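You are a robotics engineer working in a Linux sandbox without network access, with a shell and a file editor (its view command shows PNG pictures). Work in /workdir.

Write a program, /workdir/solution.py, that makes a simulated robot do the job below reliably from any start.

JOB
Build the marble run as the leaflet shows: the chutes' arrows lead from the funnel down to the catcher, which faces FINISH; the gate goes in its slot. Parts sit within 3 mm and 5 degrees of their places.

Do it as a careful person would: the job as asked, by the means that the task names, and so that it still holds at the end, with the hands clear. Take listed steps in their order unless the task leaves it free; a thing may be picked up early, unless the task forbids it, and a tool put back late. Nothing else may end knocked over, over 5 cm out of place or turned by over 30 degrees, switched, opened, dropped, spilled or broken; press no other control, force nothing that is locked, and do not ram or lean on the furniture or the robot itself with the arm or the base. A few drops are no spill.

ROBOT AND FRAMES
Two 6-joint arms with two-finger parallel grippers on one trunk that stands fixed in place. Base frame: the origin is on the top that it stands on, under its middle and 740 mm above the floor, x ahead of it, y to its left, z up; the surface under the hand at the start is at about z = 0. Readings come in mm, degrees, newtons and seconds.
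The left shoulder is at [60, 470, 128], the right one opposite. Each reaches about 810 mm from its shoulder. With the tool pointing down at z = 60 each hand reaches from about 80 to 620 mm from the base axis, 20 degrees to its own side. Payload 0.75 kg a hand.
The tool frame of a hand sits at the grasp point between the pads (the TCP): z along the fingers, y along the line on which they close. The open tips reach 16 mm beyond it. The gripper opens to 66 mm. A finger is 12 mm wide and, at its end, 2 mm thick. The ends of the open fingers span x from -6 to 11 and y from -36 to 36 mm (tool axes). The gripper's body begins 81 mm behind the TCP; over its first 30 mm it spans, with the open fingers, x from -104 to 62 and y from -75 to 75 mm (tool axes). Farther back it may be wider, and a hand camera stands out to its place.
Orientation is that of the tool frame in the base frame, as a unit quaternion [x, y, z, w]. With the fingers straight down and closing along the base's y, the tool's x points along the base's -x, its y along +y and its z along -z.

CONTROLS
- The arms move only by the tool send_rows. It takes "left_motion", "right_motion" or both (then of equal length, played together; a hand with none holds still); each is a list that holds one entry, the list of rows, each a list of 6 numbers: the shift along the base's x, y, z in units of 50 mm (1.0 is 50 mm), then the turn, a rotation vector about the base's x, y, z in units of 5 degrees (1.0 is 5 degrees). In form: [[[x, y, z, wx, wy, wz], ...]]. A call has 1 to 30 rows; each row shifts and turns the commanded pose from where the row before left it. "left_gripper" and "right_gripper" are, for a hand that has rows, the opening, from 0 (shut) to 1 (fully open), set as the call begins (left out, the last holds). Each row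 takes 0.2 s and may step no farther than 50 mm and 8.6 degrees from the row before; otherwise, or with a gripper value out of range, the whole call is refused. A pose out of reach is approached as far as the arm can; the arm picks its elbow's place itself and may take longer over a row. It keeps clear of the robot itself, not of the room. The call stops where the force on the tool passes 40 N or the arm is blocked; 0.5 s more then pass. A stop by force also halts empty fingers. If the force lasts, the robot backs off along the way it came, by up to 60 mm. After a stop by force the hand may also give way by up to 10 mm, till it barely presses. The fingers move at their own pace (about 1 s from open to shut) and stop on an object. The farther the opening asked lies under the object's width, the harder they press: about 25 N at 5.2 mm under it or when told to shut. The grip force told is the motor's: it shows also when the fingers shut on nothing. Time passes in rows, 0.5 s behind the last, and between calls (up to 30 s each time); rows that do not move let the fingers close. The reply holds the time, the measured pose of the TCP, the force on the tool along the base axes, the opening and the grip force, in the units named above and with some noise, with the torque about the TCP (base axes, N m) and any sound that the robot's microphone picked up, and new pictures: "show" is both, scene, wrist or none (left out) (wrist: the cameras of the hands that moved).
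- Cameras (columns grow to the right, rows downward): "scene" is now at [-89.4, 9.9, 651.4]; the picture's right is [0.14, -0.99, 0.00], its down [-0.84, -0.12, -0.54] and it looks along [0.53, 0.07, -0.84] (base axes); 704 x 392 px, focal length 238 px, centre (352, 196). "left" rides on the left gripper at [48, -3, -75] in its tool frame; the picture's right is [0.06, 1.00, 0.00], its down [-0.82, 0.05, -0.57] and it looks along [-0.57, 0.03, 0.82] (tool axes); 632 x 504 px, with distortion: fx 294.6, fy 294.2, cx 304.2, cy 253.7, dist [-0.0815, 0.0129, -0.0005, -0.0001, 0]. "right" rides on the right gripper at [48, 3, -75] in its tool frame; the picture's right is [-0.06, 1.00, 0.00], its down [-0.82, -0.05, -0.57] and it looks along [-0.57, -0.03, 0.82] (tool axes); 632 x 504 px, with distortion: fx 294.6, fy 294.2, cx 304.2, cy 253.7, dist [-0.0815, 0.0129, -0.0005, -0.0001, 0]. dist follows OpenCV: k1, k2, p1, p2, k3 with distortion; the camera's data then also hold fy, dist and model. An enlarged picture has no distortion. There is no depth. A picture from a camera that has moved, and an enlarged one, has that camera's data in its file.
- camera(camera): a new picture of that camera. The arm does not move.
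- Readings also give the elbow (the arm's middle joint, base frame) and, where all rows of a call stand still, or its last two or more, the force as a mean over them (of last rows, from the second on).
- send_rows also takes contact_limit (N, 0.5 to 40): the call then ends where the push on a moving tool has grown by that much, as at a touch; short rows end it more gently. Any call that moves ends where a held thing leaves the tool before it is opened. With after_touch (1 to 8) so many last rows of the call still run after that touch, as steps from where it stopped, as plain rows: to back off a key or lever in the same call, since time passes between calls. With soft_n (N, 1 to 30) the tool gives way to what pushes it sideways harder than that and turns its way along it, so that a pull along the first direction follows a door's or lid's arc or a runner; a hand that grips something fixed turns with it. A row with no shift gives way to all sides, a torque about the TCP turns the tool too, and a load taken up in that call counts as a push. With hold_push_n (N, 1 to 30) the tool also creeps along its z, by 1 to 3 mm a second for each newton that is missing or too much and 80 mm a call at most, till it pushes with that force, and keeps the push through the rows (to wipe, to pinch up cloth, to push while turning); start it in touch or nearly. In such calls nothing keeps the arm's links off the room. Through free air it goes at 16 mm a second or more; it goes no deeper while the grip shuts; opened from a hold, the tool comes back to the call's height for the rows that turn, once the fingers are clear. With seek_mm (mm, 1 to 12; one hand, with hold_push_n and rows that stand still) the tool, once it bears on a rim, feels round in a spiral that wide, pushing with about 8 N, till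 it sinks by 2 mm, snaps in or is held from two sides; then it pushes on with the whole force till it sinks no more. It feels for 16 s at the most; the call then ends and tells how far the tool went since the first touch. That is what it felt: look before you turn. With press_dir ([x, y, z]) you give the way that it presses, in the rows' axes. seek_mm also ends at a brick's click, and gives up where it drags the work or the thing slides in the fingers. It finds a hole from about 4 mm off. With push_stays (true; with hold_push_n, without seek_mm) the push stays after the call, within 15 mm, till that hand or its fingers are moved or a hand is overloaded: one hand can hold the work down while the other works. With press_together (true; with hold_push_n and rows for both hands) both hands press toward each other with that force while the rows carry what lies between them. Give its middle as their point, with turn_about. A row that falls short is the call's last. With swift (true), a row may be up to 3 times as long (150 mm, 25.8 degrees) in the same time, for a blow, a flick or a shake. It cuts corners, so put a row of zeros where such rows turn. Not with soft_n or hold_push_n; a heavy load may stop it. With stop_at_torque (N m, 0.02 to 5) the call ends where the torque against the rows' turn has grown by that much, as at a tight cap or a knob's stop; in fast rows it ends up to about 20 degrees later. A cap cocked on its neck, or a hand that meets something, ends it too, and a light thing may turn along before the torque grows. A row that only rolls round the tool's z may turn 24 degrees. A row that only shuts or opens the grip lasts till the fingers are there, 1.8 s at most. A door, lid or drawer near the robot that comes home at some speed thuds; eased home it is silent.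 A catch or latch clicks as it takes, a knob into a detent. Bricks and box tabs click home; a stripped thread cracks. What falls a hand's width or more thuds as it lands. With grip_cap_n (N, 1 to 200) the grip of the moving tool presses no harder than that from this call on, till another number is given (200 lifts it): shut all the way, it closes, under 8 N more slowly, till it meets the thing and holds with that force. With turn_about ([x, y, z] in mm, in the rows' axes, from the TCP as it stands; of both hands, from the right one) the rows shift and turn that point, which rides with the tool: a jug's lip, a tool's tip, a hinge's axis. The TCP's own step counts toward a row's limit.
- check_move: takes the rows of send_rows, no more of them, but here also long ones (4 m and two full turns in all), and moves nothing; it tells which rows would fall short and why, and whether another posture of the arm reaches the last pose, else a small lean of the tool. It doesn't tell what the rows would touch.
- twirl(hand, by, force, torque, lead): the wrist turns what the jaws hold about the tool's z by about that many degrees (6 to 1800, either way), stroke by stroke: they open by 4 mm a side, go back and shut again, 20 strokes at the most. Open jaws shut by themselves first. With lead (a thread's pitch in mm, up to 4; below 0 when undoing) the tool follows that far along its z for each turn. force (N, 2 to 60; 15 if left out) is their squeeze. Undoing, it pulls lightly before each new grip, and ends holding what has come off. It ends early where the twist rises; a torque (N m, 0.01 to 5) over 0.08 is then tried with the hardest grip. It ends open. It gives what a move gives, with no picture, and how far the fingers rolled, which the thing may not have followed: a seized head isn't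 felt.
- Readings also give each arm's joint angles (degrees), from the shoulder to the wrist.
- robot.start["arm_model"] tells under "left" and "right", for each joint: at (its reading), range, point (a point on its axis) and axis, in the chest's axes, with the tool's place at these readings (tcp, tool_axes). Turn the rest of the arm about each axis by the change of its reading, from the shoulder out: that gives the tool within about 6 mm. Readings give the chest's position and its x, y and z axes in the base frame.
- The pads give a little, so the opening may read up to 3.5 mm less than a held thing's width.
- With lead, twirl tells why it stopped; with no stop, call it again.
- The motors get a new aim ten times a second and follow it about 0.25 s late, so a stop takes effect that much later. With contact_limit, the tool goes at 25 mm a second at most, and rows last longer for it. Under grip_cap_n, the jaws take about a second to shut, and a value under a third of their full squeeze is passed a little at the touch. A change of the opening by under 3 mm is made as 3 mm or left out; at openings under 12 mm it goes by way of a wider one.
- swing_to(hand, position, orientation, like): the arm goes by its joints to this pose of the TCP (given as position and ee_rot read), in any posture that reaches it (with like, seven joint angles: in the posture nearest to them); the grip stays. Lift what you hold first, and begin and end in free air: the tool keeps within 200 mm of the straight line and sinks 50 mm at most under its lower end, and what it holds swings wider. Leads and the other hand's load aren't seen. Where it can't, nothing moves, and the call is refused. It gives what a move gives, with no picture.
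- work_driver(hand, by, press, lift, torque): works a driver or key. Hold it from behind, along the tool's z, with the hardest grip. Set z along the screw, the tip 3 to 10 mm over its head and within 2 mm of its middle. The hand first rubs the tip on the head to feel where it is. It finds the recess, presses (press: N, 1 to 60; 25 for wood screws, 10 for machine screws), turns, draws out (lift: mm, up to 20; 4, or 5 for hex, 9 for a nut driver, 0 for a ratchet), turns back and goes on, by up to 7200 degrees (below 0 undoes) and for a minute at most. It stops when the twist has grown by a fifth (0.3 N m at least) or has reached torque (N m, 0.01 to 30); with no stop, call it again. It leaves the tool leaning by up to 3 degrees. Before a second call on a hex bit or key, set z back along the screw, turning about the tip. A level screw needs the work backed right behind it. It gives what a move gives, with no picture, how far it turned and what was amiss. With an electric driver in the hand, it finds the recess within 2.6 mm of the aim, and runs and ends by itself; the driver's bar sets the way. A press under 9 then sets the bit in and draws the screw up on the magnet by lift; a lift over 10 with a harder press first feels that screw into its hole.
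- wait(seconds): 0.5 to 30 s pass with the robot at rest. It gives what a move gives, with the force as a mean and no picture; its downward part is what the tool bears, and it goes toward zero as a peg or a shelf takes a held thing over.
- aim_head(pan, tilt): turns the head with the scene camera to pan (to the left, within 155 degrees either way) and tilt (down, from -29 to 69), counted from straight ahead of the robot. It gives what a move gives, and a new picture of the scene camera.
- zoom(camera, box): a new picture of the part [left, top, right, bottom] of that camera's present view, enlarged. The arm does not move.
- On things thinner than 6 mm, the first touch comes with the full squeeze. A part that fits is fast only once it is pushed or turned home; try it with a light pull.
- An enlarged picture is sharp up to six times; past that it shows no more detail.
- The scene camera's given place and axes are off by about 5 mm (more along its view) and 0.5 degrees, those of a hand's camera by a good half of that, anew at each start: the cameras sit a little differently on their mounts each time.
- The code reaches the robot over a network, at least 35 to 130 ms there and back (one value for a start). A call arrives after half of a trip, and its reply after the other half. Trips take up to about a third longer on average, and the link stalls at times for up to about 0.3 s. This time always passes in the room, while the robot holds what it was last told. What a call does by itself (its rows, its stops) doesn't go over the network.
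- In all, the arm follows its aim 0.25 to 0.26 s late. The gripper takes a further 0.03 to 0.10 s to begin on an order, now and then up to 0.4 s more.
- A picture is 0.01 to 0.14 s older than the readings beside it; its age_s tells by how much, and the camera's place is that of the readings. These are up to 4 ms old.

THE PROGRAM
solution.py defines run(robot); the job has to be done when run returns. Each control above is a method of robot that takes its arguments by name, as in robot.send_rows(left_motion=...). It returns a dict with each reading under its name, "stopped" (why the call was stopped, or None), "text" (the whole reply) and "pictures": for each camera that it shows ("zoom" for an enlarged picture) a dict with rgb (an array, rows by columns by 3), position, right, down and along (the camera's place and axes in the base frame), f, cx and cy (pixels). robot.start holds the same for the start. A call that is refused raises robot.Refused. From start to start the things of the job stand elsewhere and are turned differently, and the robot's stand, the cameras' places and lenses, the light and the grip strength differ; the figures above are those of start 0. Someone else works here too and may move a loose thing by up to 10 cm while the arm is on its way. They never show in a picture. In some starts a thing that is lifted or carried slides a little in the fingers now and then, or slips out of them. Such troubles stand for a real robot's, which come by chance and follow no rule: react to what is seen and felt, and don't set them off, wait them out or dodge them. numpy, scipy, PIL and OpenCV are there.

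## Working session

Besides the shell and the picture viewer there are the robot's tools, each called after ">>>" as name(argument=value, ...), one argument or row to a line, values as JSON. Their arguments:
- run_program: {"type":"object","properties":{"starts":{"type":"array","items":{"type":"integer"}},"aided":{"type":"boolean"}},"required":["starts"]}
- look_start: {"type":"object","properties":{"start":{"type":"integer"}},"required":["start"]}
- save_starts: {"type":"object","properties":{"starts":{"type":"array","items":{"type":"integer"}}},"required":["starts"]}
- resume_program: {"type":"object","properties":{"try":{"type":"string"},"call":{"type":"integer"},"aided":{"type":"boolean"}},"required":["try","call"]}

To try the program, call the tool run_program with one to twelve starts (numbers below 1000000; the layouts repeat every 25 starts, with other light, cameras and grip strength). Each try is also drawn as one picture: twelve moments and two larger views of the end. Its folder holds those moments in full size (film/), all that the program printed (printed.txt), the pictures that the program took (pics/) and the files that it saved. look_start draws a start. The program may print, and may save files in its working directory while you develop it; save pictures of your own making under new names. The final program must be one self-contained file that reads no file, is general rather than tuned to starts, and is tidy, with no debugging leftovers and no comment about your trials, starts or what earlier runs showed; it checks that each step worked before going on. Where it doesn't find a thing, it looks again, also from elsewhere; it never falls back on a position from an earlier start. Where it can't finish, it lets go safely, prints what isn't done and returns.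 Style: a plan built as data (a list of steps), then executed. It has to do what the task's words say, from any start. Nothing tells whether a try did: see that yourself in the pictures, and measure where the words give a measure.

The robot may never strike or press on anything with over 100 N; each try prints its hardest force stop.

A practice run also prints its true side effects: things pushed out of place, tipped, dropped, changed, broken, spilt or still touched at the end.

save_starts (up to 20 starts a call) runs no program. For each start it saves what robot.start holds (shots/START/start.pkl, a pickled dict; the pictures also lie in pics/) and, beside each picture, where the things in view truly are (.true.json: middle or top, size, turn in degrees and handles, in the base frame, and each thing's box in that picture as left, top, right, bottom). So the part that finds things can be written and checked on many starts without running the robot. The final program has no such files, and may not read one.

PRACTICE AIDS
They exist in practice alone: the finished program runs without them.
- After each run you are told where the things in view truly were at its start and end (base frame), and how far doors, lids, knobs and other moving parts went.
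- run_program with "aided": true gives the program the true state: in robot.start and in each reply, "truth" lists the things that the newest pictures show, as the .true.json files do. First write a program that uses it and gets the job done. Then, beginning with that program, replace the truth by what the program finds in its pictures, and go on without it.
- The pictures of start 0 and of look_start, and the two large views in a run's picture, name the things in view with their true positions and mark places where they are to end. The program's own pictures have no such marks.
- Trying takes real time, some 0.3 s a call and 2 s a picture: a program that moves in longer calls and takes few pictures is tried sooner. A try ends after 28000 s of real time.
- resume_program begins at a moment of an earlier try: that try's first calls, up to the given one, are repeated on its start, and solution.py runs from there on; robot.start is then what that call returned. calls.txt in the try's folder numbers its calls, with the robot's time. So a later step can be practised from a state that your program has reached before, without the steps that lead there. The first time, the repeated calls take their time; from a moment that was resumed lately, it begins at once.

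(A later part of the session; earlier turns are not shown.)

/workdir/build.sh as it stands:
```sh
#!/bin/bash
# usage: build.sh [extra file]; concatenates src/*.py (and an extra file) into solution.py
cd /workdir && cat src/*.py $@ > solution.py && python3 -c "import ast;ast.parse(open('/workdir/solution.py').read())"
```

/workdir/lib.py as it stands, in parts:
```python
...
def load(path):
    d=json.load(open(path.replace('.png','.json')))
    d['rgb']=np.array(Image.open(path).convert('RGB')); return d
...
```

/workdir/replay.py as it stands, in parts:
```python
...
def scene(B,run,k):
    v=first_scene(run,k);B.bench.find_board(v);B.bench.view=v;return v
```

>>> run_program(
  starts=[8314,8316,8317,8320,8322,8324],
)

```text
start 8314: the program ran to its end; ended at 705 s after 276 calls; force stops 0; side effects: none; picture: runs/046_start8314/film.png
truly, at the start (base frame, mm): tower column middle [296.0, -256.0, 20.0], turned 81.0 degrees; tower column middle [455.0, -200.0, 20.0], turned 14.0 degrees; tower column middle [208.0, -126.0, 20.0], turned -79.0 degrees; tower column middle [259.0, 451.0, 20.0], turned -94.0 degrees; tower column middle [413.0, 287.0, 20.0], turned -76.0 degrees; marble chute middle [183.0, 257.0, 20.0], turned 167.0 degrees; marble chute middle [71.0, -273.0, 20.0], turned 113.0 degrees; marble chute middle [401.0, 398.0, 20.0], turned 149.0 degrees; marble chute middle [387.0, -142.0, 20.0], turned 98.0 degrees; marble catcher middle [235.0, 564.0, 20.0], turned -159.0 degrees; start funnel middle [402.0, 541.0, 16.0], turned 103.0 degrees; start gate middle [379.0, -375.0, 7.0], turned 31.0 degrees; marble run board middle [285.0, 80.0, 16.0], turned -90.0 degrees; marble run leaflet middle [574.0, 72.0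, 133.0], turned -88.0 degrees; crank handle middle [335.0, 675.0, 13.0], turned -90.0 degrees; thumb nut middle [255.0, 685.0, 7.0], turned -90.0 degrees
truly, at the end (base frame, mm): tower column middle [368.0, 80.0, 43.0], turned -53.0 degrees; tower column middle [255.0, 15.0, 43.0], turned 90.0 degrees; tower column middle [255.0, 15.0, 75.0], turned -80.0 degrees; tower column middle [368.0, 80.0, 139.0], turned -155.0 degrees; tower column middle [255.0, 145.0, 107.0], turned -76.0 degrees; marble chute middle [311.0, 112.0, 75.0], turned 150.0 degrees; marble chute middle [311.0, 47.0, 107.0], turned 30.0 degrees; marble chute middle [255.0, 80.0, 139.0], turned -90.0 degrees; marble chute middle [311.0, 112.0, 171.0], turned 150.0 degrees; marble catcher middle [238.0, 145.0, 43.0], turned 180.0 degrees; start funnel middle [367.0, 80.0, 199.0], turned 43.0 degrees; start gate middle [311.0, 112.0, 181.0], turned -30.0 degrees; medium spacer middle [225.0, 750.0, 12.0], turned -90.0 degrees; thumb nut middle [255.0, 685.0, 7.0], turned -90.0 degrees; long spacer middle [225.0, 810.0, 17.0], turned -90.0 degrees; short spacer middle [285.0, 750.0, 6.0], turned -90.0 degrees
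Trouble: the left arm was stopped: stopped in row 5 (left hand): the held thing left the tool; the commanded pose is now the measured one
Trouble: the green chute is not where it was
The marble run is built.

start 8316: the program ran to its end; ended at 637 s after 262 calls; force stops 0; side effects: none; picture: runs/046_start8316/film.png
truly, at the start (base frame, mm): tower column middle [174.0, -377.0, 20.0], turned -138.0 degrees; tower column middle [355.0, -381.0, 20.0], turned 113.0 degrees; tower column middle [398.0, -277.0, 20.0], turned 4.0 degrees; tower column middle [352.0, 287.0, 20.0], turned 77.0 degrees; tower column middle [375.0, 187.0, 20.0], turned 97.0 degrees; marble chute middle [274.0, 165.0, 20.0], turned 59.0 degrees; marble chute middle [262.0, -357.0, 20.0], turned 97.0 degrees; marble chute middle [475.0, 311.0, 20.0], turned -95.0 degrees; marble chute middle [406.0, -553.0, 20.0], turned 77.0 degrees; marble catcher middle [111.0, 256.0, 20.0], turned -78.0 degrees; start funnel middle [233.0, 328.0, 16.0], turned -153.0 degrees; start gate middle [166.0, -307.0, 7.0], turned -121.0 degrees; marble run board middle [285.0, -70.0, 16.0], turned -90.0 degrees; marble run leaflet middle [567.0, -80.0, 133.0], turned -94.0 degrees; gate rest middle [305.0, -495.0, 8.0], turned -90.0 degrees
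truly, at the end (base frame, mm): tower column middle [368.0, -70.0, 43.0], turned -122.0 degrees; tower column middle [255.0, -135.0, 75.0], turned 157.0 degrees; tower column middle [255.0, -135.0, 43.0], turned 39.0 degrees; tower column middle [367.0, -70.0, 139.0], turned 111.0 degrees; tower column middle [255.0, -5.0, 107.0], turned 81.0 degrees; marble chute middle [311.0, -37.0, 75.0], turned 150.0 degrees; marble chute middle [311.0, -102.0, 107.0], turned 30.0 degrees; marble chute middle [255.0, -70.0, 139.0], turned -90.0 degrees; marble chute middle [311.0, -37.0, 171.0], turned 150.0 degrees; marble catcher middle [238.0, -5.0, 43.0], turned -180.0 degrees; start funnel middle [367.0, -70.0, 199.0], turned -33.0 degrees; start gate middle [311.0, -37.0, 181.0], turned -30.0 degrees; long spacer middle [225.0, 660.0, 17.0], turned -90.0 degrees; medium spacer middle [225.0, 600.0, 12.0], turned -90.0 degrees; short spacer middle [225.0, 720.0, 6.0], turned -90.0 degrees; medium spacer middle [285.0, 660.0, 12.0], turned -90.0 degrees
Trouble: the left arm is held up
The marble run is built.

start 8317: the program ran to its end; ended at 648 s after 254 calls; force stops 0; side effects: none; picture: runs/046_start8317/film.png
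truly, at the start (base frame, mm): tower column middle [122.0, -217.0, 20.0], turned -179.0 degrees; tower column middle [243.0, -313.0, 20.0], turned 118.0 degrees; tower column middle [510.0, -470.0, 20.0], turned -43.0 degrees; tower column middle [540.0, 398.0, 20.0], turned -176.0 degrees; tower column middle [135.0, 303.0, 20.0], turned 89.0 degrees; marble chute middle [339.0, 217.0, 20.0], turned -88.0 degrees; marble chute middle [342.0, -296.0, 20.0], turned 60.0 degrees; marble chute middle [424.0, 267.0, 20.0], turned -80.0 degrees; marble chute middle [471.0, -338.0, 20.0], turned -90.0 degrees; marble catcher middle [269.0, 355.0, 20.0], turned -85.0 degrees; start funnel middle [207.0, 238.0, 16.0], turned 84.0 degrees; start gate middle [385.0, -171.0, 7.0], turned 120.0 degrees; marble run board middle [335.0, -20.0, 16.0], turned -90.0 degrees; marble run leaflet middle [628.0, -36.0, 133.0], turned -91.0 degrees; gate rest middle [355.0, -445.0, 8.0], turned -90.0 degrees
truly, at the end (base frame, mm): tower column middle [305.0, -85.0, 43.0], turned 153.0 degrees; tower column middle [418.0, -20.0, 43.0], turned 133.0 degrees; tower column middle [305.0, -85.0, 75.0], turned 17.0 degrees; tower column middle [306.0, 44.0, 107.0], turned 169.0 degrees; tower column middle [418.0, -21.0, 139.0], turned -106.0 degrees; marble chute middle [362.0, 12.0, 75.0], turned 150.0 degrees; marble chute middle [362.0, -53.0, 107.0], turned 30.0 degrees; marble chute middle [306.0, -21.0, 139.0], turned -90.0 degrees; marble chute middle [362.0, 12.0, 171.0], turned 150.0 degrees; marble catcher middle [288.0, 45.0, 43.0], turned 180.0 degrees; start funnel middle [418.0, -21.0, 199.0], turned -156.0 degrees; start gate middle [362.0, 12.0, 181.0], turned -30.0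 degrees; long spacer middle [275.0, 710.0, 17.0], turned -90.0 degrees; medium spacer middle [275.0, 650.0, 12.0], turned -90.0 degrees; short spacer middle [275.0, 770.0, 6.0], turned -90.0 degrees; thumb nut middle [305.0, 585.0, 7.0], turned -90.0 degrees
The marble run is built.

start 8320: the program ran to its end; ended at 698 s after 264 calls; force stops 0; side effects: none; picture: runs/046_start8320/film.png
truly, at the start (base frame, mm): tower column middle [316.0, -233.0, 20.0], turned -74.0 degrees; tower column middle [109.0, -311.0, 20.0], turned -147.0 degrees; tower column middle [182.0, -216.0, 20.0], turned -53.0 degrees; tower column middle [516.0, 225.0, 20.0], turned 82.0 degrees; tower column middle [66.0, 198.0, 20.0], turned 21.0 degrees; marble chute middle [181.0, 290.0, 20.0], turned -19.0 degrees; marble chute middle [4.0, -151.0, 20.0], turned -102.0 degrees; marble chute middle [364.0, 350.0, 20.0], turned -71.0 degrees; marble chute middle [443.0, -422.0, 20.0], turned -146.0 degrees; marble catcher middle [220.0, 385.0, 20.0], turned -7.0 degrees; start funnel middle [252.0, 167.0, 16.0], turned -6.0 degrees; start gate middle [235.0, -386.0, 7.0], turned 71.0 degrees; marble run board middle [285.0, -20.0, 16.0], turned -90.0 degrees; marble run leaflet middle [555.0, -64.0, 133.0], turned -92.0 degrees; crank handle middle [335.0, 575.0, 13.0], turned -90.0 degrees; thumb nut middle [255.0, 585.0, 7.0], turned -90.0 degrees
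truly, at the end (base frame, mm): tower column middle [255.0, -85.0, 43.0], turned -58.0 degrees; tower column middle [369.0, -19.0, 139.0], turned -41.0 degrees; tower column middle [256.0, -85.0, 75.0], turned -53.0 degrees; tower column middle [368.0, -20.0, 43.0], turned -157.0 degrees; tower column middle [256.0, 45.0, 107.0], turned 53.0 degrees; marble chute middle [312.0, 13.0, 75.0], turned 150.0 degrees; marble chute middle [312.0, -52.0, 107.0], turned 30.0 degrees; marble chute middle [256.0, -20.0, 139.0], turned -90.0 degrees; marble chute middle [313.0, 13.0, 171.0], turned 150.0 degrees; marble catcher middle [238.0, 45.0, 43.0], turned -180.0 degrees; start funnel middle [369.0, -19.0, 199.0], turned -36.0 degrees; start gate middle [313.0, 13.0, 181.0], turned -30.0 degrees; long spacer middle [225.0, 710.0, 17.0], turned -90.0 degrees; medium spacer middle [225.0, 650.0, 12.0], turned -90.0 degrees; thumb nut middle [255.0, 585.0, 7.0], turned -90.0 degrees; medium spacer middle [285.0, 710.0, 12.0], turned -90.0 degrees
The marble run is built.

start 8322: the program ran to its end; ended at 654 s after 267 calls; force stops 0; side effects: none; picture: runs/046_start8322/film.png
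truly, at the start (base frame, mm): tower column middle [107.0, -162.0, 20.0], turned -81.0 degrees; tower column middle [334.0, -450.0, 20.0], turned 119.0 degrees; tower column middle [478.0, -370.0, 20.0], turned 118.0 degrees; tower column middle [220.0, 196.0, 20.0], turned 134.0 degrees; tower column middle [194.0, 60.0, 20.0], turned -101.0 degrees; marble chute middle [406.0, 342.0, 20.0], turned 176.0 degrees; marble chute middle [404.0, -349.0, 20.0], turned 85.0 degrees; marble chute middle [361.0, 226.0, 20.0], turned -11.0 degrees; marble chute middle [201.0, -329.0, 20.0], turned 7.0 degrees; marble catcher middle [210.0, 314.0, 20.0], turned 3.0 degrees; start funnel middle [386.0, 130.0, 16.0], turned -47.0 degrees; start gate middle [222.0, -442.0, 7.0], turned 33.0 degrees; marble run board middle [335.0, -120.0, 16.0], turned -90.0 degrees; marble run leaflet middle [629.0, -120.0, 133.0], turned -90.0 degrees; gate rest middle [355.0, -545.0, 8.0], turned -90.0 degrees; crank handle middle [385.0, 475.0, 13.0], turned -90.0 degrees
truly, at the end (base frame, mm): tower column middle [418.0, -120.0, 139.0], turned -111.0 degrees; tower column middle [305.0, -185.0, 75.0], turned 165.0 degrees; tower column middle [305.0, -185.0, 43.0], turned 180.0 degrees; tower column middle [306.0, -55.0, 107.0], turned -116.0 degrees; marble chute middle [362.0, -88.0, 75.0], turned 150.0 degrees; marble chute middle [362.0, -153.0, 107.0], turned 30.0 degrees; marble chute middle [306.0, -120.0, 139.0], turned -90.0 degrees; marble chute middle [362.0, -88.0, 171.0], turned 150.0 degrees; marble catcher middle [288.0, -55.0, 43.0], turned 180.0 degrees; start funnel middle [418.0, -119.0, 199.0], turned -31.0 degrees; start gate middle [362.0, -87.0, 181.0],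 turned -30.0 degrees; long spacer middle [275.0, 610.0, 17.0], turned -90.0 degrees; short spacer middle [275.0, 670.0, 6.0], turned -90.0 degrees; medium spacer middle [275.0, 550.0, 12.0], turned -90.0 degrees; medium spacer middle [335.0, 610.0, 12.0], turned -90.0 degrees; thumb nut middle [335.0, 670.0, 7.0], turned -90.0 degrees
Trouble: the right arm is held up
The marble run is built.

start 8324: the program ran to its end; ended at 645 s after 255 calls; force stops 0; side effects: none; picture: runs/046_start8324/film.png
truly, at the start (base frame, mm): tower column middle [102.0, -22.0, 20.0], turned -117.0 degrees; tower column middle [132.0, -334.0, 20.0], turned -103.0 degrees; tower column middle [126.0, -138.0, 20.0], turned -135.0 degrees; tower column middle [482.0, 203.0, 20.0], turned -108.0 degrees; tower column middle [343.0, 434.0, 20.0], turned 165.0 degrees; marble chute middle [356.0, 264.0, 20.0], turned 99.0 degrees; marble chute middle [344.0, -246.0, 20.0], turned 113.0 degrees; marble chute middle [255.0, 563.0, 20.0], turned 172.0 degrees; marble chute middle [563.0, -391.0, 20.0], turned -119.0 degrees; marble catcher middle [237.0, 284.0, 20.0], turned -13.0 degrees; start funnel middle [47.0, 266.0, 16.0], turned -81.0 degrees; start gate middle [425.0, -278.0, 7.0], turned 88.0 degrees; marble run board middle [335.0, 30.0, 16.0], turned -90.0 degrees; marble run leaflet middle [629.0, 30.0, 133.0], turned -90.0 degrees; gate rest middle [355.0, -395.0, 8.0], turned -90.0 degrees
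truly, at the end (base frame, mm): tower column middle [418.0, 30.0, 139.0], turned 125.0 degrees; tower column middle [305.0, -35.0, 43.0], turned -118.0 degrees; tower column middle [305.0, -35.0, 75.0], turned -166.0 degrees; tower column middle [417.0, 30.0, 43.0], turned -123.0 degrees; tower column middle [305.0, 95.0, 107.0], turned 115.0 degrees; marble chute middle [361.0, 62.0, 75.0], turned 150.0 degrees; marble chute middle [361.0, -3.0, 107.0], turned 30.0 degrees; marble chute middle [305.0, 30.0, 139.0], turned -90.0 degrees; marble chute middle [361.0, 62.0, 171.0], turned 150.0 degrees; marble catcher middle [288.0, 95.0, 43.0], turned 180.0 degrees; start funnel middle [418.0, 30.0, 199.0], turned -171.0 degrees; start gate middle [361.0, 62.0, 181.0], turned -30.0 degrees; medium spacer middle [275.0, 700.0, 12.0], turned -90.0 degrees; long spacer middle [275.0, 760.0, 17.0], turned -90.0 degrees; thumb nut middle [305.0, 635.0, 7.0], turned -90.0 degrees; short spacer middle [335.0, 700.0, 6.0], turned -90.0 degrees
The marble run is built.
```

```bash
cd /workdir && ls runs/046_start8316; head -c 1500 runs/046_start8316/calls.txt; echo; for s in 8316 8322 8314; do echo == $s; cat runs/046_start$s/printed.txt; grep -n "aim_head" runs/046_start$s/calls.txt | cut -c1-200; done
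```

```text
calls.txt
film
film.png
pics
printed.txt
solution.py
1 1.9 s send_rows
2 8.4 s send_rows
3 10.8 s send_rows
4 16.6 s send_rows
5 17.7 s aim_head
6 17.7 s zoom
7 17.8 s zoom
8 17.8 s zoom
9 17.9 s zoom
10 17.9 s zoom
11 18.0 s zoom
12 18.1 s zoom
13 18.1 s zoom
14 18.2 s zoom
15 18.2 s zoom
16 18.3 s zoom
17 18.3 s zoom
18 18.4 s zoom
19 18.4 s zoom
20 18.5 s zoom
21 18.5 s zoom
22 48.0 s send_rows
23 53.0 s send_rows
24 57.0 s send_rows
25 61.6 s send_rows
26 68.4 s send_rows
27 72.2 s send_rows
28 75.7 s send_rows
29 77.7 s send_rows
30 85.0 s send_rows
31 87.7 s send_rows
32 94.4 s send_rows
33 99.0 s send_rows
34 104.0 s send_rows
35 109.2 s send_rows
36 116.1 s send_rows
37 119.4 s send_rows
38 123.1 s send_rows
39 127.5 s send_rows
40 129.4 s send_rows
41 135.3 s send_rows
42 139.9 s send_rows
43 144.3 s send_rows
44 147.0 s send_rows
45 148.5 s send_rows
46 150.1 s send_rows
47 152.2 s send_rows
48 157.1 s send_rows
49 159.6 s send_rows
50 162.0 s send_rows
51 163.3 s send_rows
52 164.7 s send_rows
53 166.4 s send_rows
54 174.3 s send_rows
55 177.9 s send_rows
56 181.3 s send_rows
57 183.6 s send_rows
58 185.1 s send_rows
59 186.8 s send_rows
60 190.3 s send_rows
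61 192.8 s send_rows
62 195.2 s send_rows
63 196.4 s send_rows
64 197.8 s send_rows
65 199.6 s send_rows
66 205.3 s send_rows
67 208.0 s send_rows
68 209.5 s send_rows
69 211.6 s send_rows
70 217.7 s send_rows
71 219.9 s send_rows
72 221.4 s send_rows
73 223.6 s send_rows
74 224.8 s send_rows
75 226.2 s send_rows
76 227.9 s send_rows
77 234.2 s send_rows
78 240.6
== 8316
Trouble: the left arm is held up
The marble run is built.
5:5 17.7 s aim_head
156:156 444.0 s aim_head
246:246 636.4 s aim_head
== 8322
Trouble: the right arm is held up
The marble run is built.
5:5 17.5 s aim_head
218:218 602.0 s aim_head
251:251 652.6 s aim_head
== 8314
Trouble: the left arm was stopped: stopped in row 5 (left hand): the held thing left the tool; the commanded pose is now the measured one
Trouble: the green chute is not where it was
The marble run is built.
5:5 17.9 s aim_head
84:84 252.2 s aim_head
176:176 511.9 s aim_head
260:260 702.3 s aim_head
```

```bash
cd /workdir && sed -n 140,157p runs/046_start8316/calls.txt | tr '\n' ';'; echo; sed -n 202,219p runs/046_start8322/calls.txt | tr '\n' ';'; echo; ls runs/046_start8316/pics | grep png | tr '\n' ' ' | cut -c1-4000; echo; cat runs/046_start8316/pics/$(ls runs/046_start8316/pics | grep json | sed -n 60p); ls runs/046_start8316/film runs/046_start8322/film
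```

```text
140 402.5 s send_rows;141 404.3 s send_rows;142 409.7 s send_rows;143 410.5 s send_rows;144 411.4 s send_rows;145 414.2 s send_rows;146 423.0 s send_rows;147 423.7 s send_rows;148 426.6 s send_rows;149 428.3 s send_rows;150 429.5 s send_rows;151 430.8 s send_rows;152 432.6 s send_rows;153 439.2 s send_rows;154 440.0 s send_rows;155 443.0 s send_rows;156 444.0 s aim_head;157 444.1 s zoom;
202 558.6 s send_rows;203 558.7 s zoom;204 560.5 s send_rows;205 562.0 s send_rows;206 563.8 s send_rows;207 563.9 s zoom;208 571.4 s send_rows;209 575.3 s send_rows;210 582.3 s send_rows;211 584.0 s send_rows;212 584.8 s send_rows;213 585.8 s send_rows;214 587.5 s send_rows;215 590.5 s send_rows;216 597.6 s send_rows;217 601.0 s send_rows;218 602.0 s aim_head;219 602.1 s zoom;
000_left.png 000_right.png 000_scene.png 007_scene.png 008_zoom.png 009_zoom.png 010_zoom.png 011_zoom.png 012_zoom.png 013_zoom.png 014_zoom.png 015_zoom.png 016_zoom.png 017_zoom.png 018_zoom.png 019_zoom.png 020_zoom.png 021_zoom.png 022_zoom.png 023_zoom.png 024_left.png 026_left.png 027_left.png 029_left.png 030_left.png 032_left.png 033_left.png 035_left.png 039_right.png 041_right.png 042_right.png 044_right.png 047_right.png 048_right.png 050_right.png 051_right.png 054_left.png 055_left.png 057_left.png 058_left.png 062_left.png 063_left.png 064_left.png 068_left.png 072_right.png 073_right.png 077_right.png 078_right.png 079_right.png 083_right.png 084_right.png 085_right.png 089_right.png 090_right.png 092_right.png 093_right.png 096_right.png 099_left.png 100_left.png 104_left.png 105_left.png 106_left.png 107_left.png 111_left.png 113_right.png 115_right.png 118_right.png 119_right.png 120_right.png 124_right.png 125_right.png 126_right.png 130_right.png 131_right.png 132_right.png 133_right.png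 134_right.png 135_right.png 139_right.png 141_left.png 142_left.png 146_left.png 147_left.png 148_left.png 151_left.png 152_left.png 154_left.png 155_left.png 158_left.png 159_left.png 160_left.png 161_left.png 163_left.png 164_left.png 167_left.png 168_left.png 169_left.png 173_left.png 174_left.png 178_left.png 188_scene.png 189_zoom.png 190_zoom.png 191_zoom.png 192_zoom.png 193_zoom.png 194_zoom.png 195_zoom.png 196_zoom.png 197_zoom.png 198_zoom.png 199_zoom.png 200_zoom.png 201_zoom.png 202_zoom.png 203_zoom.png 204_zoom.png 206_right.png 207_right.png 211_right.png 212_right.png 213_right.png 214_right.png 215_right.png 218_right.png 221_right.png 222_right.png 225_right.png 226_right.png 227_right.png 228_right.png 229_right.png 232_right.png 234_right.png 235_zoom.png 236_right.png 237_zoom.png 240_right.png 241_zoom.png 249_right.png 250_zoom.png 251_right.png 252_zoom.png 255_right.png 256_zoom.png 257_right.png 258_zoom.png 259_right.png 260_zoom.png 263_right.png 264_zoom.png 267_left.png 268_left.png 271_left.png 272_left.png 273_left.png 274_left.png 275_left.png 278_left.png 284_scene.png 285_zoom.png 286_zoom.png 287_zoom.png 288_zoom.png 289_zoom.png 290_zoom.png 291_zoom.png 292_zoom.png 293_zoom.png 294_zoom.png 295_zoom.png 296_zoom.png 297_zoom.png 298_zoom.png 299_zoom.png 300_zoom.png 

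{"position": [265.2, -11.0, 190.1], "right": [0.4886, 0.8719, 0.0341], "down": [0.6067, -0.3675, 0.7048], "along": [0.6271, -0.3237, -0.7085], "f": 294.6, "cx": 304.2, "cy": 253.7, "fy": 294.2, "dist": [-0.0815, 0.0129, -0.0005, -0.0001, 0], "model": "radial", "age_s": 0.025}runs/046_start8316/film:
00_0s.png
01_48s.png
02_85s.png
03_116s.png
04_152s.png
05_195s.png
06_247s.png
07_307s.png
08_381s.png
09_444s.png
10_554s.png
11_637s.png

runs/046_start8322/film:
00_0s.png
01_45s.png
02_76s.png
03_104s.png
04_143s.png
05_183s.png
06_231s.png
07_303s.png
08_380s.png
09_447s.png
10_571s.png
11_654s.png
```

```bash
cd /workdir && python3 - <<'E'
import cv2,json,numpy as np,glob
def sh(run,ns,out):
    ims=[]
    for n in ns:
        p=glob.glob(f'{run}/pics/{n:03d}_*.png')[0];im=cv2.resize(cv2.imread(p),(474,378));j=json.load(open(p[:-3]+'json'))
        cv2.putText(im,f"{n} {j['position']}",(5,20),0,.6,(255,255,255),2);ims.append(im);print(n,j['position'],j['along'])
    while len(ims)%3: ims.append(0*ims[0])
    cv2.imwrite(out,np.vstack([np.hstack(ims[i:i+3]) for i in range(0,len(ims),3)]))
sh('runs/046_start8316',[161,163,164,167,168,169,173,174,178],'pics/m1.png')
E
ls runs/046_start8322/pics | grep png | awk -F_ '$1>215 && $1<275' | tr '\n' ' '
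```

```text
161 [258.3, -2.3, 206.5] [0.0139, -0.7915, -0.611]
163 [258.5, -2.7, 207.2] [0.014, -0.7917, -0.6108]
164 [258.9, -2.3, 194.1] [0.0095, -0.7964, -0.6046]
167 [259.1, -2.1, 232.2] [0.009, -0.7957, -0.6057]
168 [355.5, 285.7, 167.7] [0.0825, -0.0128, -0.9965]
169 [355.9, 286.3, 118.9] [0.0802, -0.0106, -0.9967]
173 [366.9, -66.5, 303.5] [0.0296, 0.0924, -0.9952]
174 [366.8, -66.5, 303.1] [0.0293, 0.0928, -0.9952]
178 [340.9, 138.6, 165.2] [0.0787, -0.0108, -0.9969]
223_left.png 225_zoom.png 226_left.png 227_zoom.png 230_left.png 231_zoom.png 232_left.png 233_zoom.png 234_left.png 235_zoom.png 236_left.png 237_zoom.png 238_left.png 239_zoom.png 242_left.png 243_zoom.png 248_right.png 249_right.png 255_scene.png 256_zoom.png 257_zoom.png 258_zoom.png 259_zoom.png 260_zoom.png 261_zoom.png 262_zoom.png 263_zoom.png 264_zoom.png 265_zoom.png 266_zoom.png 267_zoom.png 268_zoom.png 269_zoom.png 270_zoom.png 271_zoom.png 273_right.png 274_right.png 
```

View /workdir/pics/m1.png

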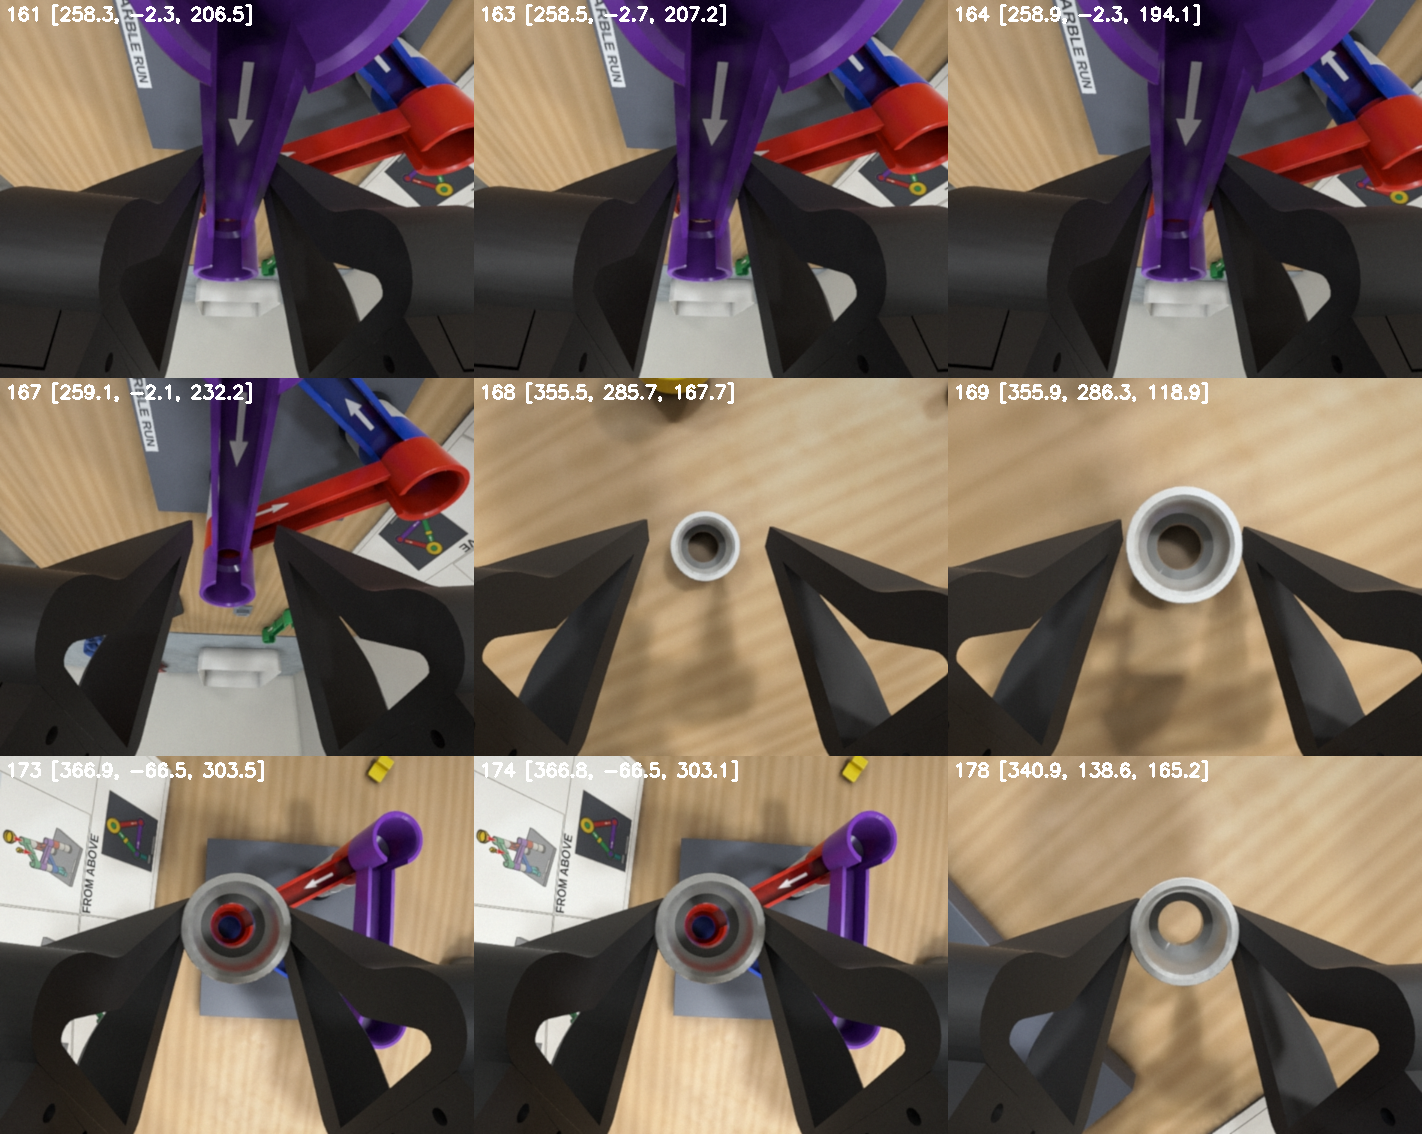

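```bash
cd /workdir && grep -l "held up" runs/*/printed.txt runs/*/log.txt | tr '\n' ' '; echo; grep -h -B3 -A1 "SHORT" runs/03*/log.txt runs/04*/log.txt runs/028*/log.txt | grep -v "fit" | cut -c1-220 | head -30; cat > probe.py <<'E'
def run(robot):
    s = robot.start
    print(s['text'][:1800])
    for k in range(1):
        r = robot.wait(seconds=1)
        print({k: v for k, v in r.items() if 'force' in k or 'position' in k})
    robot.aim_head(pan=0, tilt=45)
E
cp probe.py solution.py
```

```text
runs/024_start142/printed.txt runs/028_start210/printed.txt runs/034_start219/printed.txt runs/046_start8316/printed.txt runs/046_start8322/printed.txt runs/024_start142/log.txt runs/028_start210/log.txt runs/034_start219/log.txt 
[264  763s]   SHORT [-0.2  1.7  0.8 -0.5 -1.   0.2] [  2.7  -2.2 -19.7] F [ 0.2 -0.1 23.2] 
[265  763s]   SHORT [-0.2  1.7  0.7 -0.5 -0.9  0.3] [  2.8  -2.2 -19.4] F [-0.   1.3 22.4] 
[266  764s]   TROUBLE the right arm is held up
--
[326  904s]   SHORT [-0.1  1.8  1.1 -0.5 -0.3  0.3] [ -3.7   2.1 -23.5] F [ 3.2 -5.  23.2] 
[327  905s]   SHORT [-0.1  1.8  1.  -0.5 -0.3  0.3] [ -3.7   2.1 -23.4] F [ 1.8 -5.1 22.6] 
[328  906s]   TROUBLE the left arm is held up
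--
[361  986s]   SHORT [-0.1  2.2  0.6 -0.4 -0.3  0.3] [  0.2  -2.9 -22.1] F [ 0.5  1.1 23.1] 
[362  987s]   SHORT [-0.1  2.2  0.6 -0.4 -0.2  0.3] [  0.4  -3.  -21.9] F [-0.1  1.1 23.3] 
[363  988s]   TROUBLE the right arm is held up
--
[395 1064s]   SHORT [-0.3  2.3  0.1  0.3  0.3  0.3] [  0.1  -2.7 -20.1] F [ 0.4  4.4 22. ] 
[396 1064s]   SHORT [-0.3  2.2  0.2  0.3  0.2  0.3] [  0.2  -2.6 -19.9] F [ 0.1  3.6 21.7] 
[397 1066s]   TROUBLE the right arm is held up
--
[138  362s]   SHORT [ 0.1  2.3  0.2 -0.8 -0.9 -1.6] [ -1.4   4.1 -17.8] F [-3.8  5.7 28.2] 
[139  363s]   SHORT [ 0.2  2.3  0.1 -1.  -0.8 -1.5] [ -1.4   4.3 -17.8] F [-3.4  6.2 27.9] 
[140  364s]   TROUBLE the left arm is held up
--
[163  413s]     LOW loose blue chute [52. 57.]
[164  416s]   SHORT [ 0.2  2.2  0.4 -1.5 -0.6 -1.1] [ -1.    7.8 -19.3] F [-3.2 13.5 35.4] 
[165  416s]   SHORT [ 0.3  2.1  0.5 -1.6 -0.7 -0.9] [ -1.1   8.  -19.3] F [-3.4 12.9 35.2] 
[166  417s]   TROUBLE the left arm is held up
```

>>> resume_program(
  try="runs/046_start8316",
  call=143,
)

```text
start 8316: the program ran to its end; ended at 413 s after 2 calls; force stops 0; side effects: run column is still touched; picture: runs/047_start8316/film.png
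truly, at the start (base frame, mm): tower column middle [174.0, -377.0, 20.0], turned -138.0 degrees; tower column middle [355.0, -381.0, 20.0], turned 113.0 degrees; tower column middle [398.0, -277.0, 20.0], turned 4.0 degrees; tower column middle [352.0, 287.0, 20.0], turned 77.0 degrees; tower column middle [375.0, 187.0, 20.0], turned 97.0 degrees; marble chute middle [274.0, 165.0, 20.0], turned 59.0 degrees; marble chute middle [262.0, -357.0, 20.0], turned 97.0 degrees; marble chute middle [475.0, 311.0, 20.0], turned -95.0 degrees; marble chute middle [406.0, -553.0, 20.0], turned 77.0 degrees; marble catcher middle [111.0, 256.0, 20.0], turned -78.0 degrees; start funnel middle [233.0, 328.0, 16.0], turned -153.0 degrees; start gate middle [166.0, -307.0, 7.0], turned -121.0 degrees; marble run board middle [285.0, -70.0, 16.0], turned -90.0 degrees; marble run leaflet middle [567.0, -80.0, 133.0], turned -94.0 degrees; gate rest middle [305.0, -495.0, 8.0], turned -90.0 degrees
truly, at the end (base frame, mm): tower column middle [368.0, -70.0, 43.0], turned -122.0 degrees; tower column middle [255.0, -136.0, 75.0], turned 157.0 degrees; tower column middle [255.0, -135.0, 43.0], turned 39.0 degrees; tower column middle [366.0, -67.0, 207.0], turned -160.0 degrees; tower column middle [255.0, -6.0, 107.0], turned 81.0 degrees; marble chute middle [311.0, -38.0, 75.0], turned 150.0 degrees; marble chute middle [311.0, -103.0, 107.0], turned 30.0 degrees; marble chute middle [255.0, -71.0, 139.0], turned -90.0 degrees; marble chute middle [406.0, -553.0, 20.0], turned 77.0 degrees; marble catcher middle [238.0, -5.0, 43.0], turned 180.0 degrees; start funnel middle [233.0, 328.0, 16.0], turned -153.0 degrees; start gate middle [166.0, -307.0, 7.0], turned -121.0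 degrees; marble run board middle [285.0, -70.0, 16.0], turned -90.0 degrees; marble run leaflet middle [567.0, -80.0, 133.0], turned -94.0 degrees; gate rest middle [305.0, -495.0, 8.0], turned -90.0 degrees
clock: 410.5
left_position: [369.4, -61.9, 213.5]
left_ee_rot: [-0.664, 0.702, -0.198, -0.165]
left_contact_force: [2.4, -3.5, 3.6]
left_mean force: [3.21, -3.85, 4.07]
left_wrist_torque: [0.16, 0.1, -0.04]
left_finger_gap: 36.6
left_grip_force: 30.1
left_joint angles: [55.0, 39.0, 0.0, 38.9, 15.5, 76.6, 141.4]
left_elbow: [195.1, 277.9, 324.0]
right_position: [275.3, -470.2, 324.6]
right_ee_rot: [-0.001, 0.996, -0.001, 0.089]
right_contact_force: [0.8, 0.4, -0.7]
right_mean force: [0.32, 0.07, 0.06]
right_wrist_torque: [0.01, 0.01, 0.05]
right_finger_gap: 36.0
right_grip_force: 0.1
right_joint angles: [0.0, -30.6, 0.0, 100.2, -0.1, 100.2, -0.1]
right_elbow: [-40.9, -470.1, 417.1]
left joints allow a turn about the tool's z of: [310.0, -30.0]
chest position: [-0.0, 0.3, 128.0]
chest axes: [[1.0, 0.0, 0.0], [0.0, 1.0, 0.0], [0.0, 0.0, 1.0]]
head pan, tilt: [0.0, 60.0]
{'left_position': [369.1, -61.9, 213.0], 'left_contact_force': [1.6, -2.0, 3.3], 'left_mean force': [2.58, -3.08, 3.56], 'left_grip_force': 29.5, 'right_position': [275.3, -470.2, 324.6], 'right_contact_force': [0.8, -0.4, 1.0], 'right_mean force': [0.41, -0.08, 0.4], 'right_grip_force': 0.1, 'chest position': [-0.0, 0.3, 128.0]}
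```

```bash
cd /workdir && ./build.sh && cmp solution.py bak/solution_9.py
```

```text
(no output)
```

```bash
cd /workdir && sed -n 66,85p runs/046_start8314/calls.txt | tr '\n' ';'; ls runs/046_start8314/pics | grep png | awk -F_ '$1>70 && $1<112' | tr '\n' ' '; python3 - <<'E'
import cv2,json,numpy as np,glob
def im(run,n):
    p=glob.glob(f'{run}/pics/{n:03d}_*.png')[0];im=cv2.resize(cv2.imread(p),(474,378));j=json.load(open(p[:-3]+'json'))
    cv2.putText(im,f"{run[-4:]} {n} {j['position']}",(5,20),0,.6,(255,255,255),2);return im
r='runs/046_start8314'
ps=sorted(int(p.split('/')[-1][:3]) for p in glob.glob(r+'/pics/*.png') if 'zoom' not in p)
sc=[int(p.split('/')[-1][:3]) for p in sorted(glob.glob(r+'/pics/*scene.png'))];print(sc)
k=ps.index(sc[2]);ims=[im('runs/046_start8322',n) for n in (242,248,249)]+[im(r,n) for n in ps[k-2:k+1]]
cv2.imwrite('pics/m1.png',np.vstack([np.hstack(ims[i:i+3]) for i in range(0,len(ims),3)]))
E
```

```text
66 200.5 s send_rows;67 202.3 s send_rows;68 204.1 s send_rows;69 210.0 s send_rows;70 212.3 s send_rows;71 214.7 s send_rows;72 216.0 s send_rows;73 217.8 s send_rows;74 219.7 s send_rows;75 226.7 s send_rows;76 231.0 s send_rows;77 234.1 s send_rows;78 236.1 s send_rows;79 238.1 s send_rows;80 240.6 s send_rows;81 242.4 s send_rows;82 248.0 s send_rows;83 251.1 s send_rows;84 252.2 s aim_head;85 252.4 s zoom;073_right.png 074_right.png 078_right.png 079_right.png 080_right.png 084_right.png 085_right.png 086_right.png 090_right.png 091_right.png 093_right.png 096_right.png 099_left.png 100_left.png 103_left.png 108_scene.png 109_zoom.png 110_zoom.png 111_zoom.png [0, 7, 108, 211, 300]
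```

View /workdir/pics/m1.png

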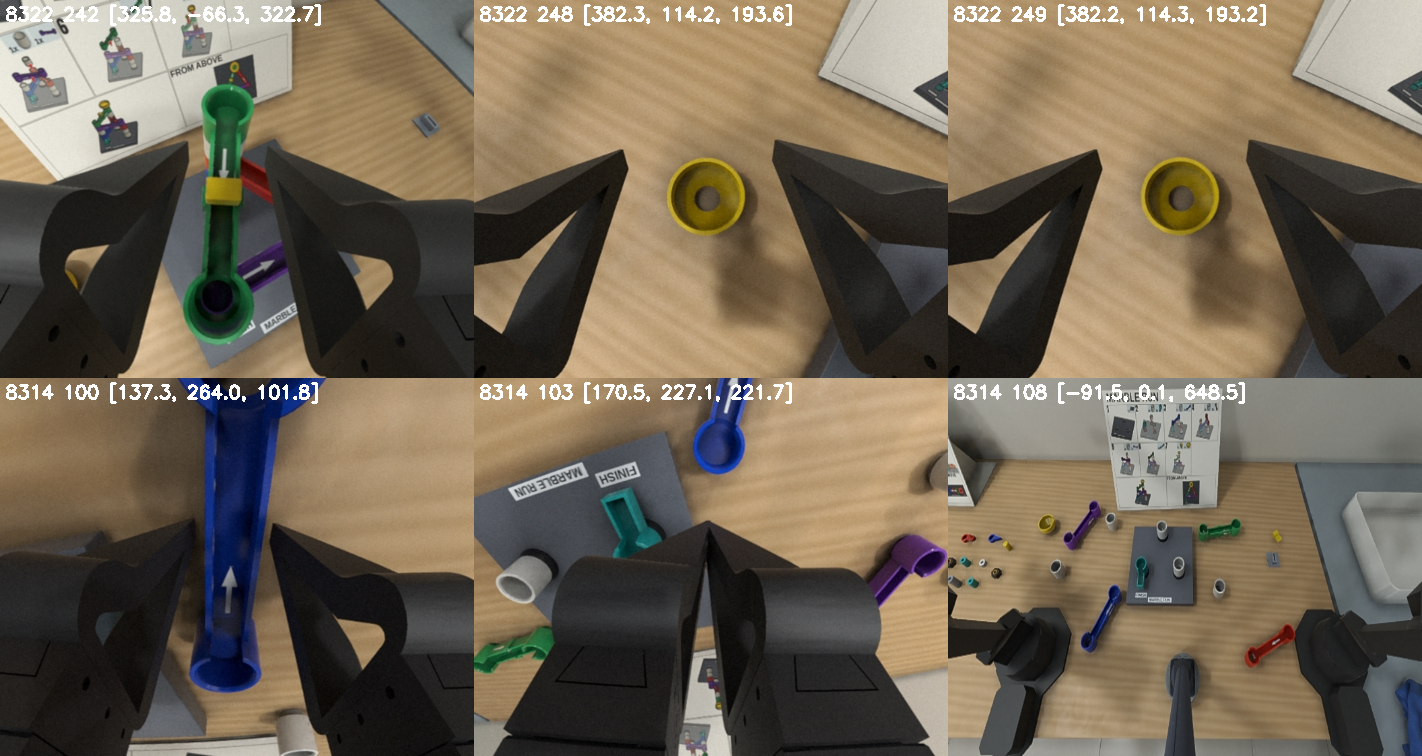

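```bash
cd /workdir && cmp solution.py runs/046_start8324/solution.py && cmp solution.py runs/045_start8200/solution.py && echo "same as tested" && head -8 solution.py
```

```text
same as tested
"""Builds the marble run of the leaflet.

PLAN lists the parts in the leaflet's order, each with its place on the board. The scene camera finds the board and
the loose parts by fitting their outlines, and sights of the board tell where each hand truly is. Each part is then
picked up, lined up and pressed home under the hand's camera, and seen to stay. After any trouble, and at the end,
the robot takes stock anew.
"""
import copy
```

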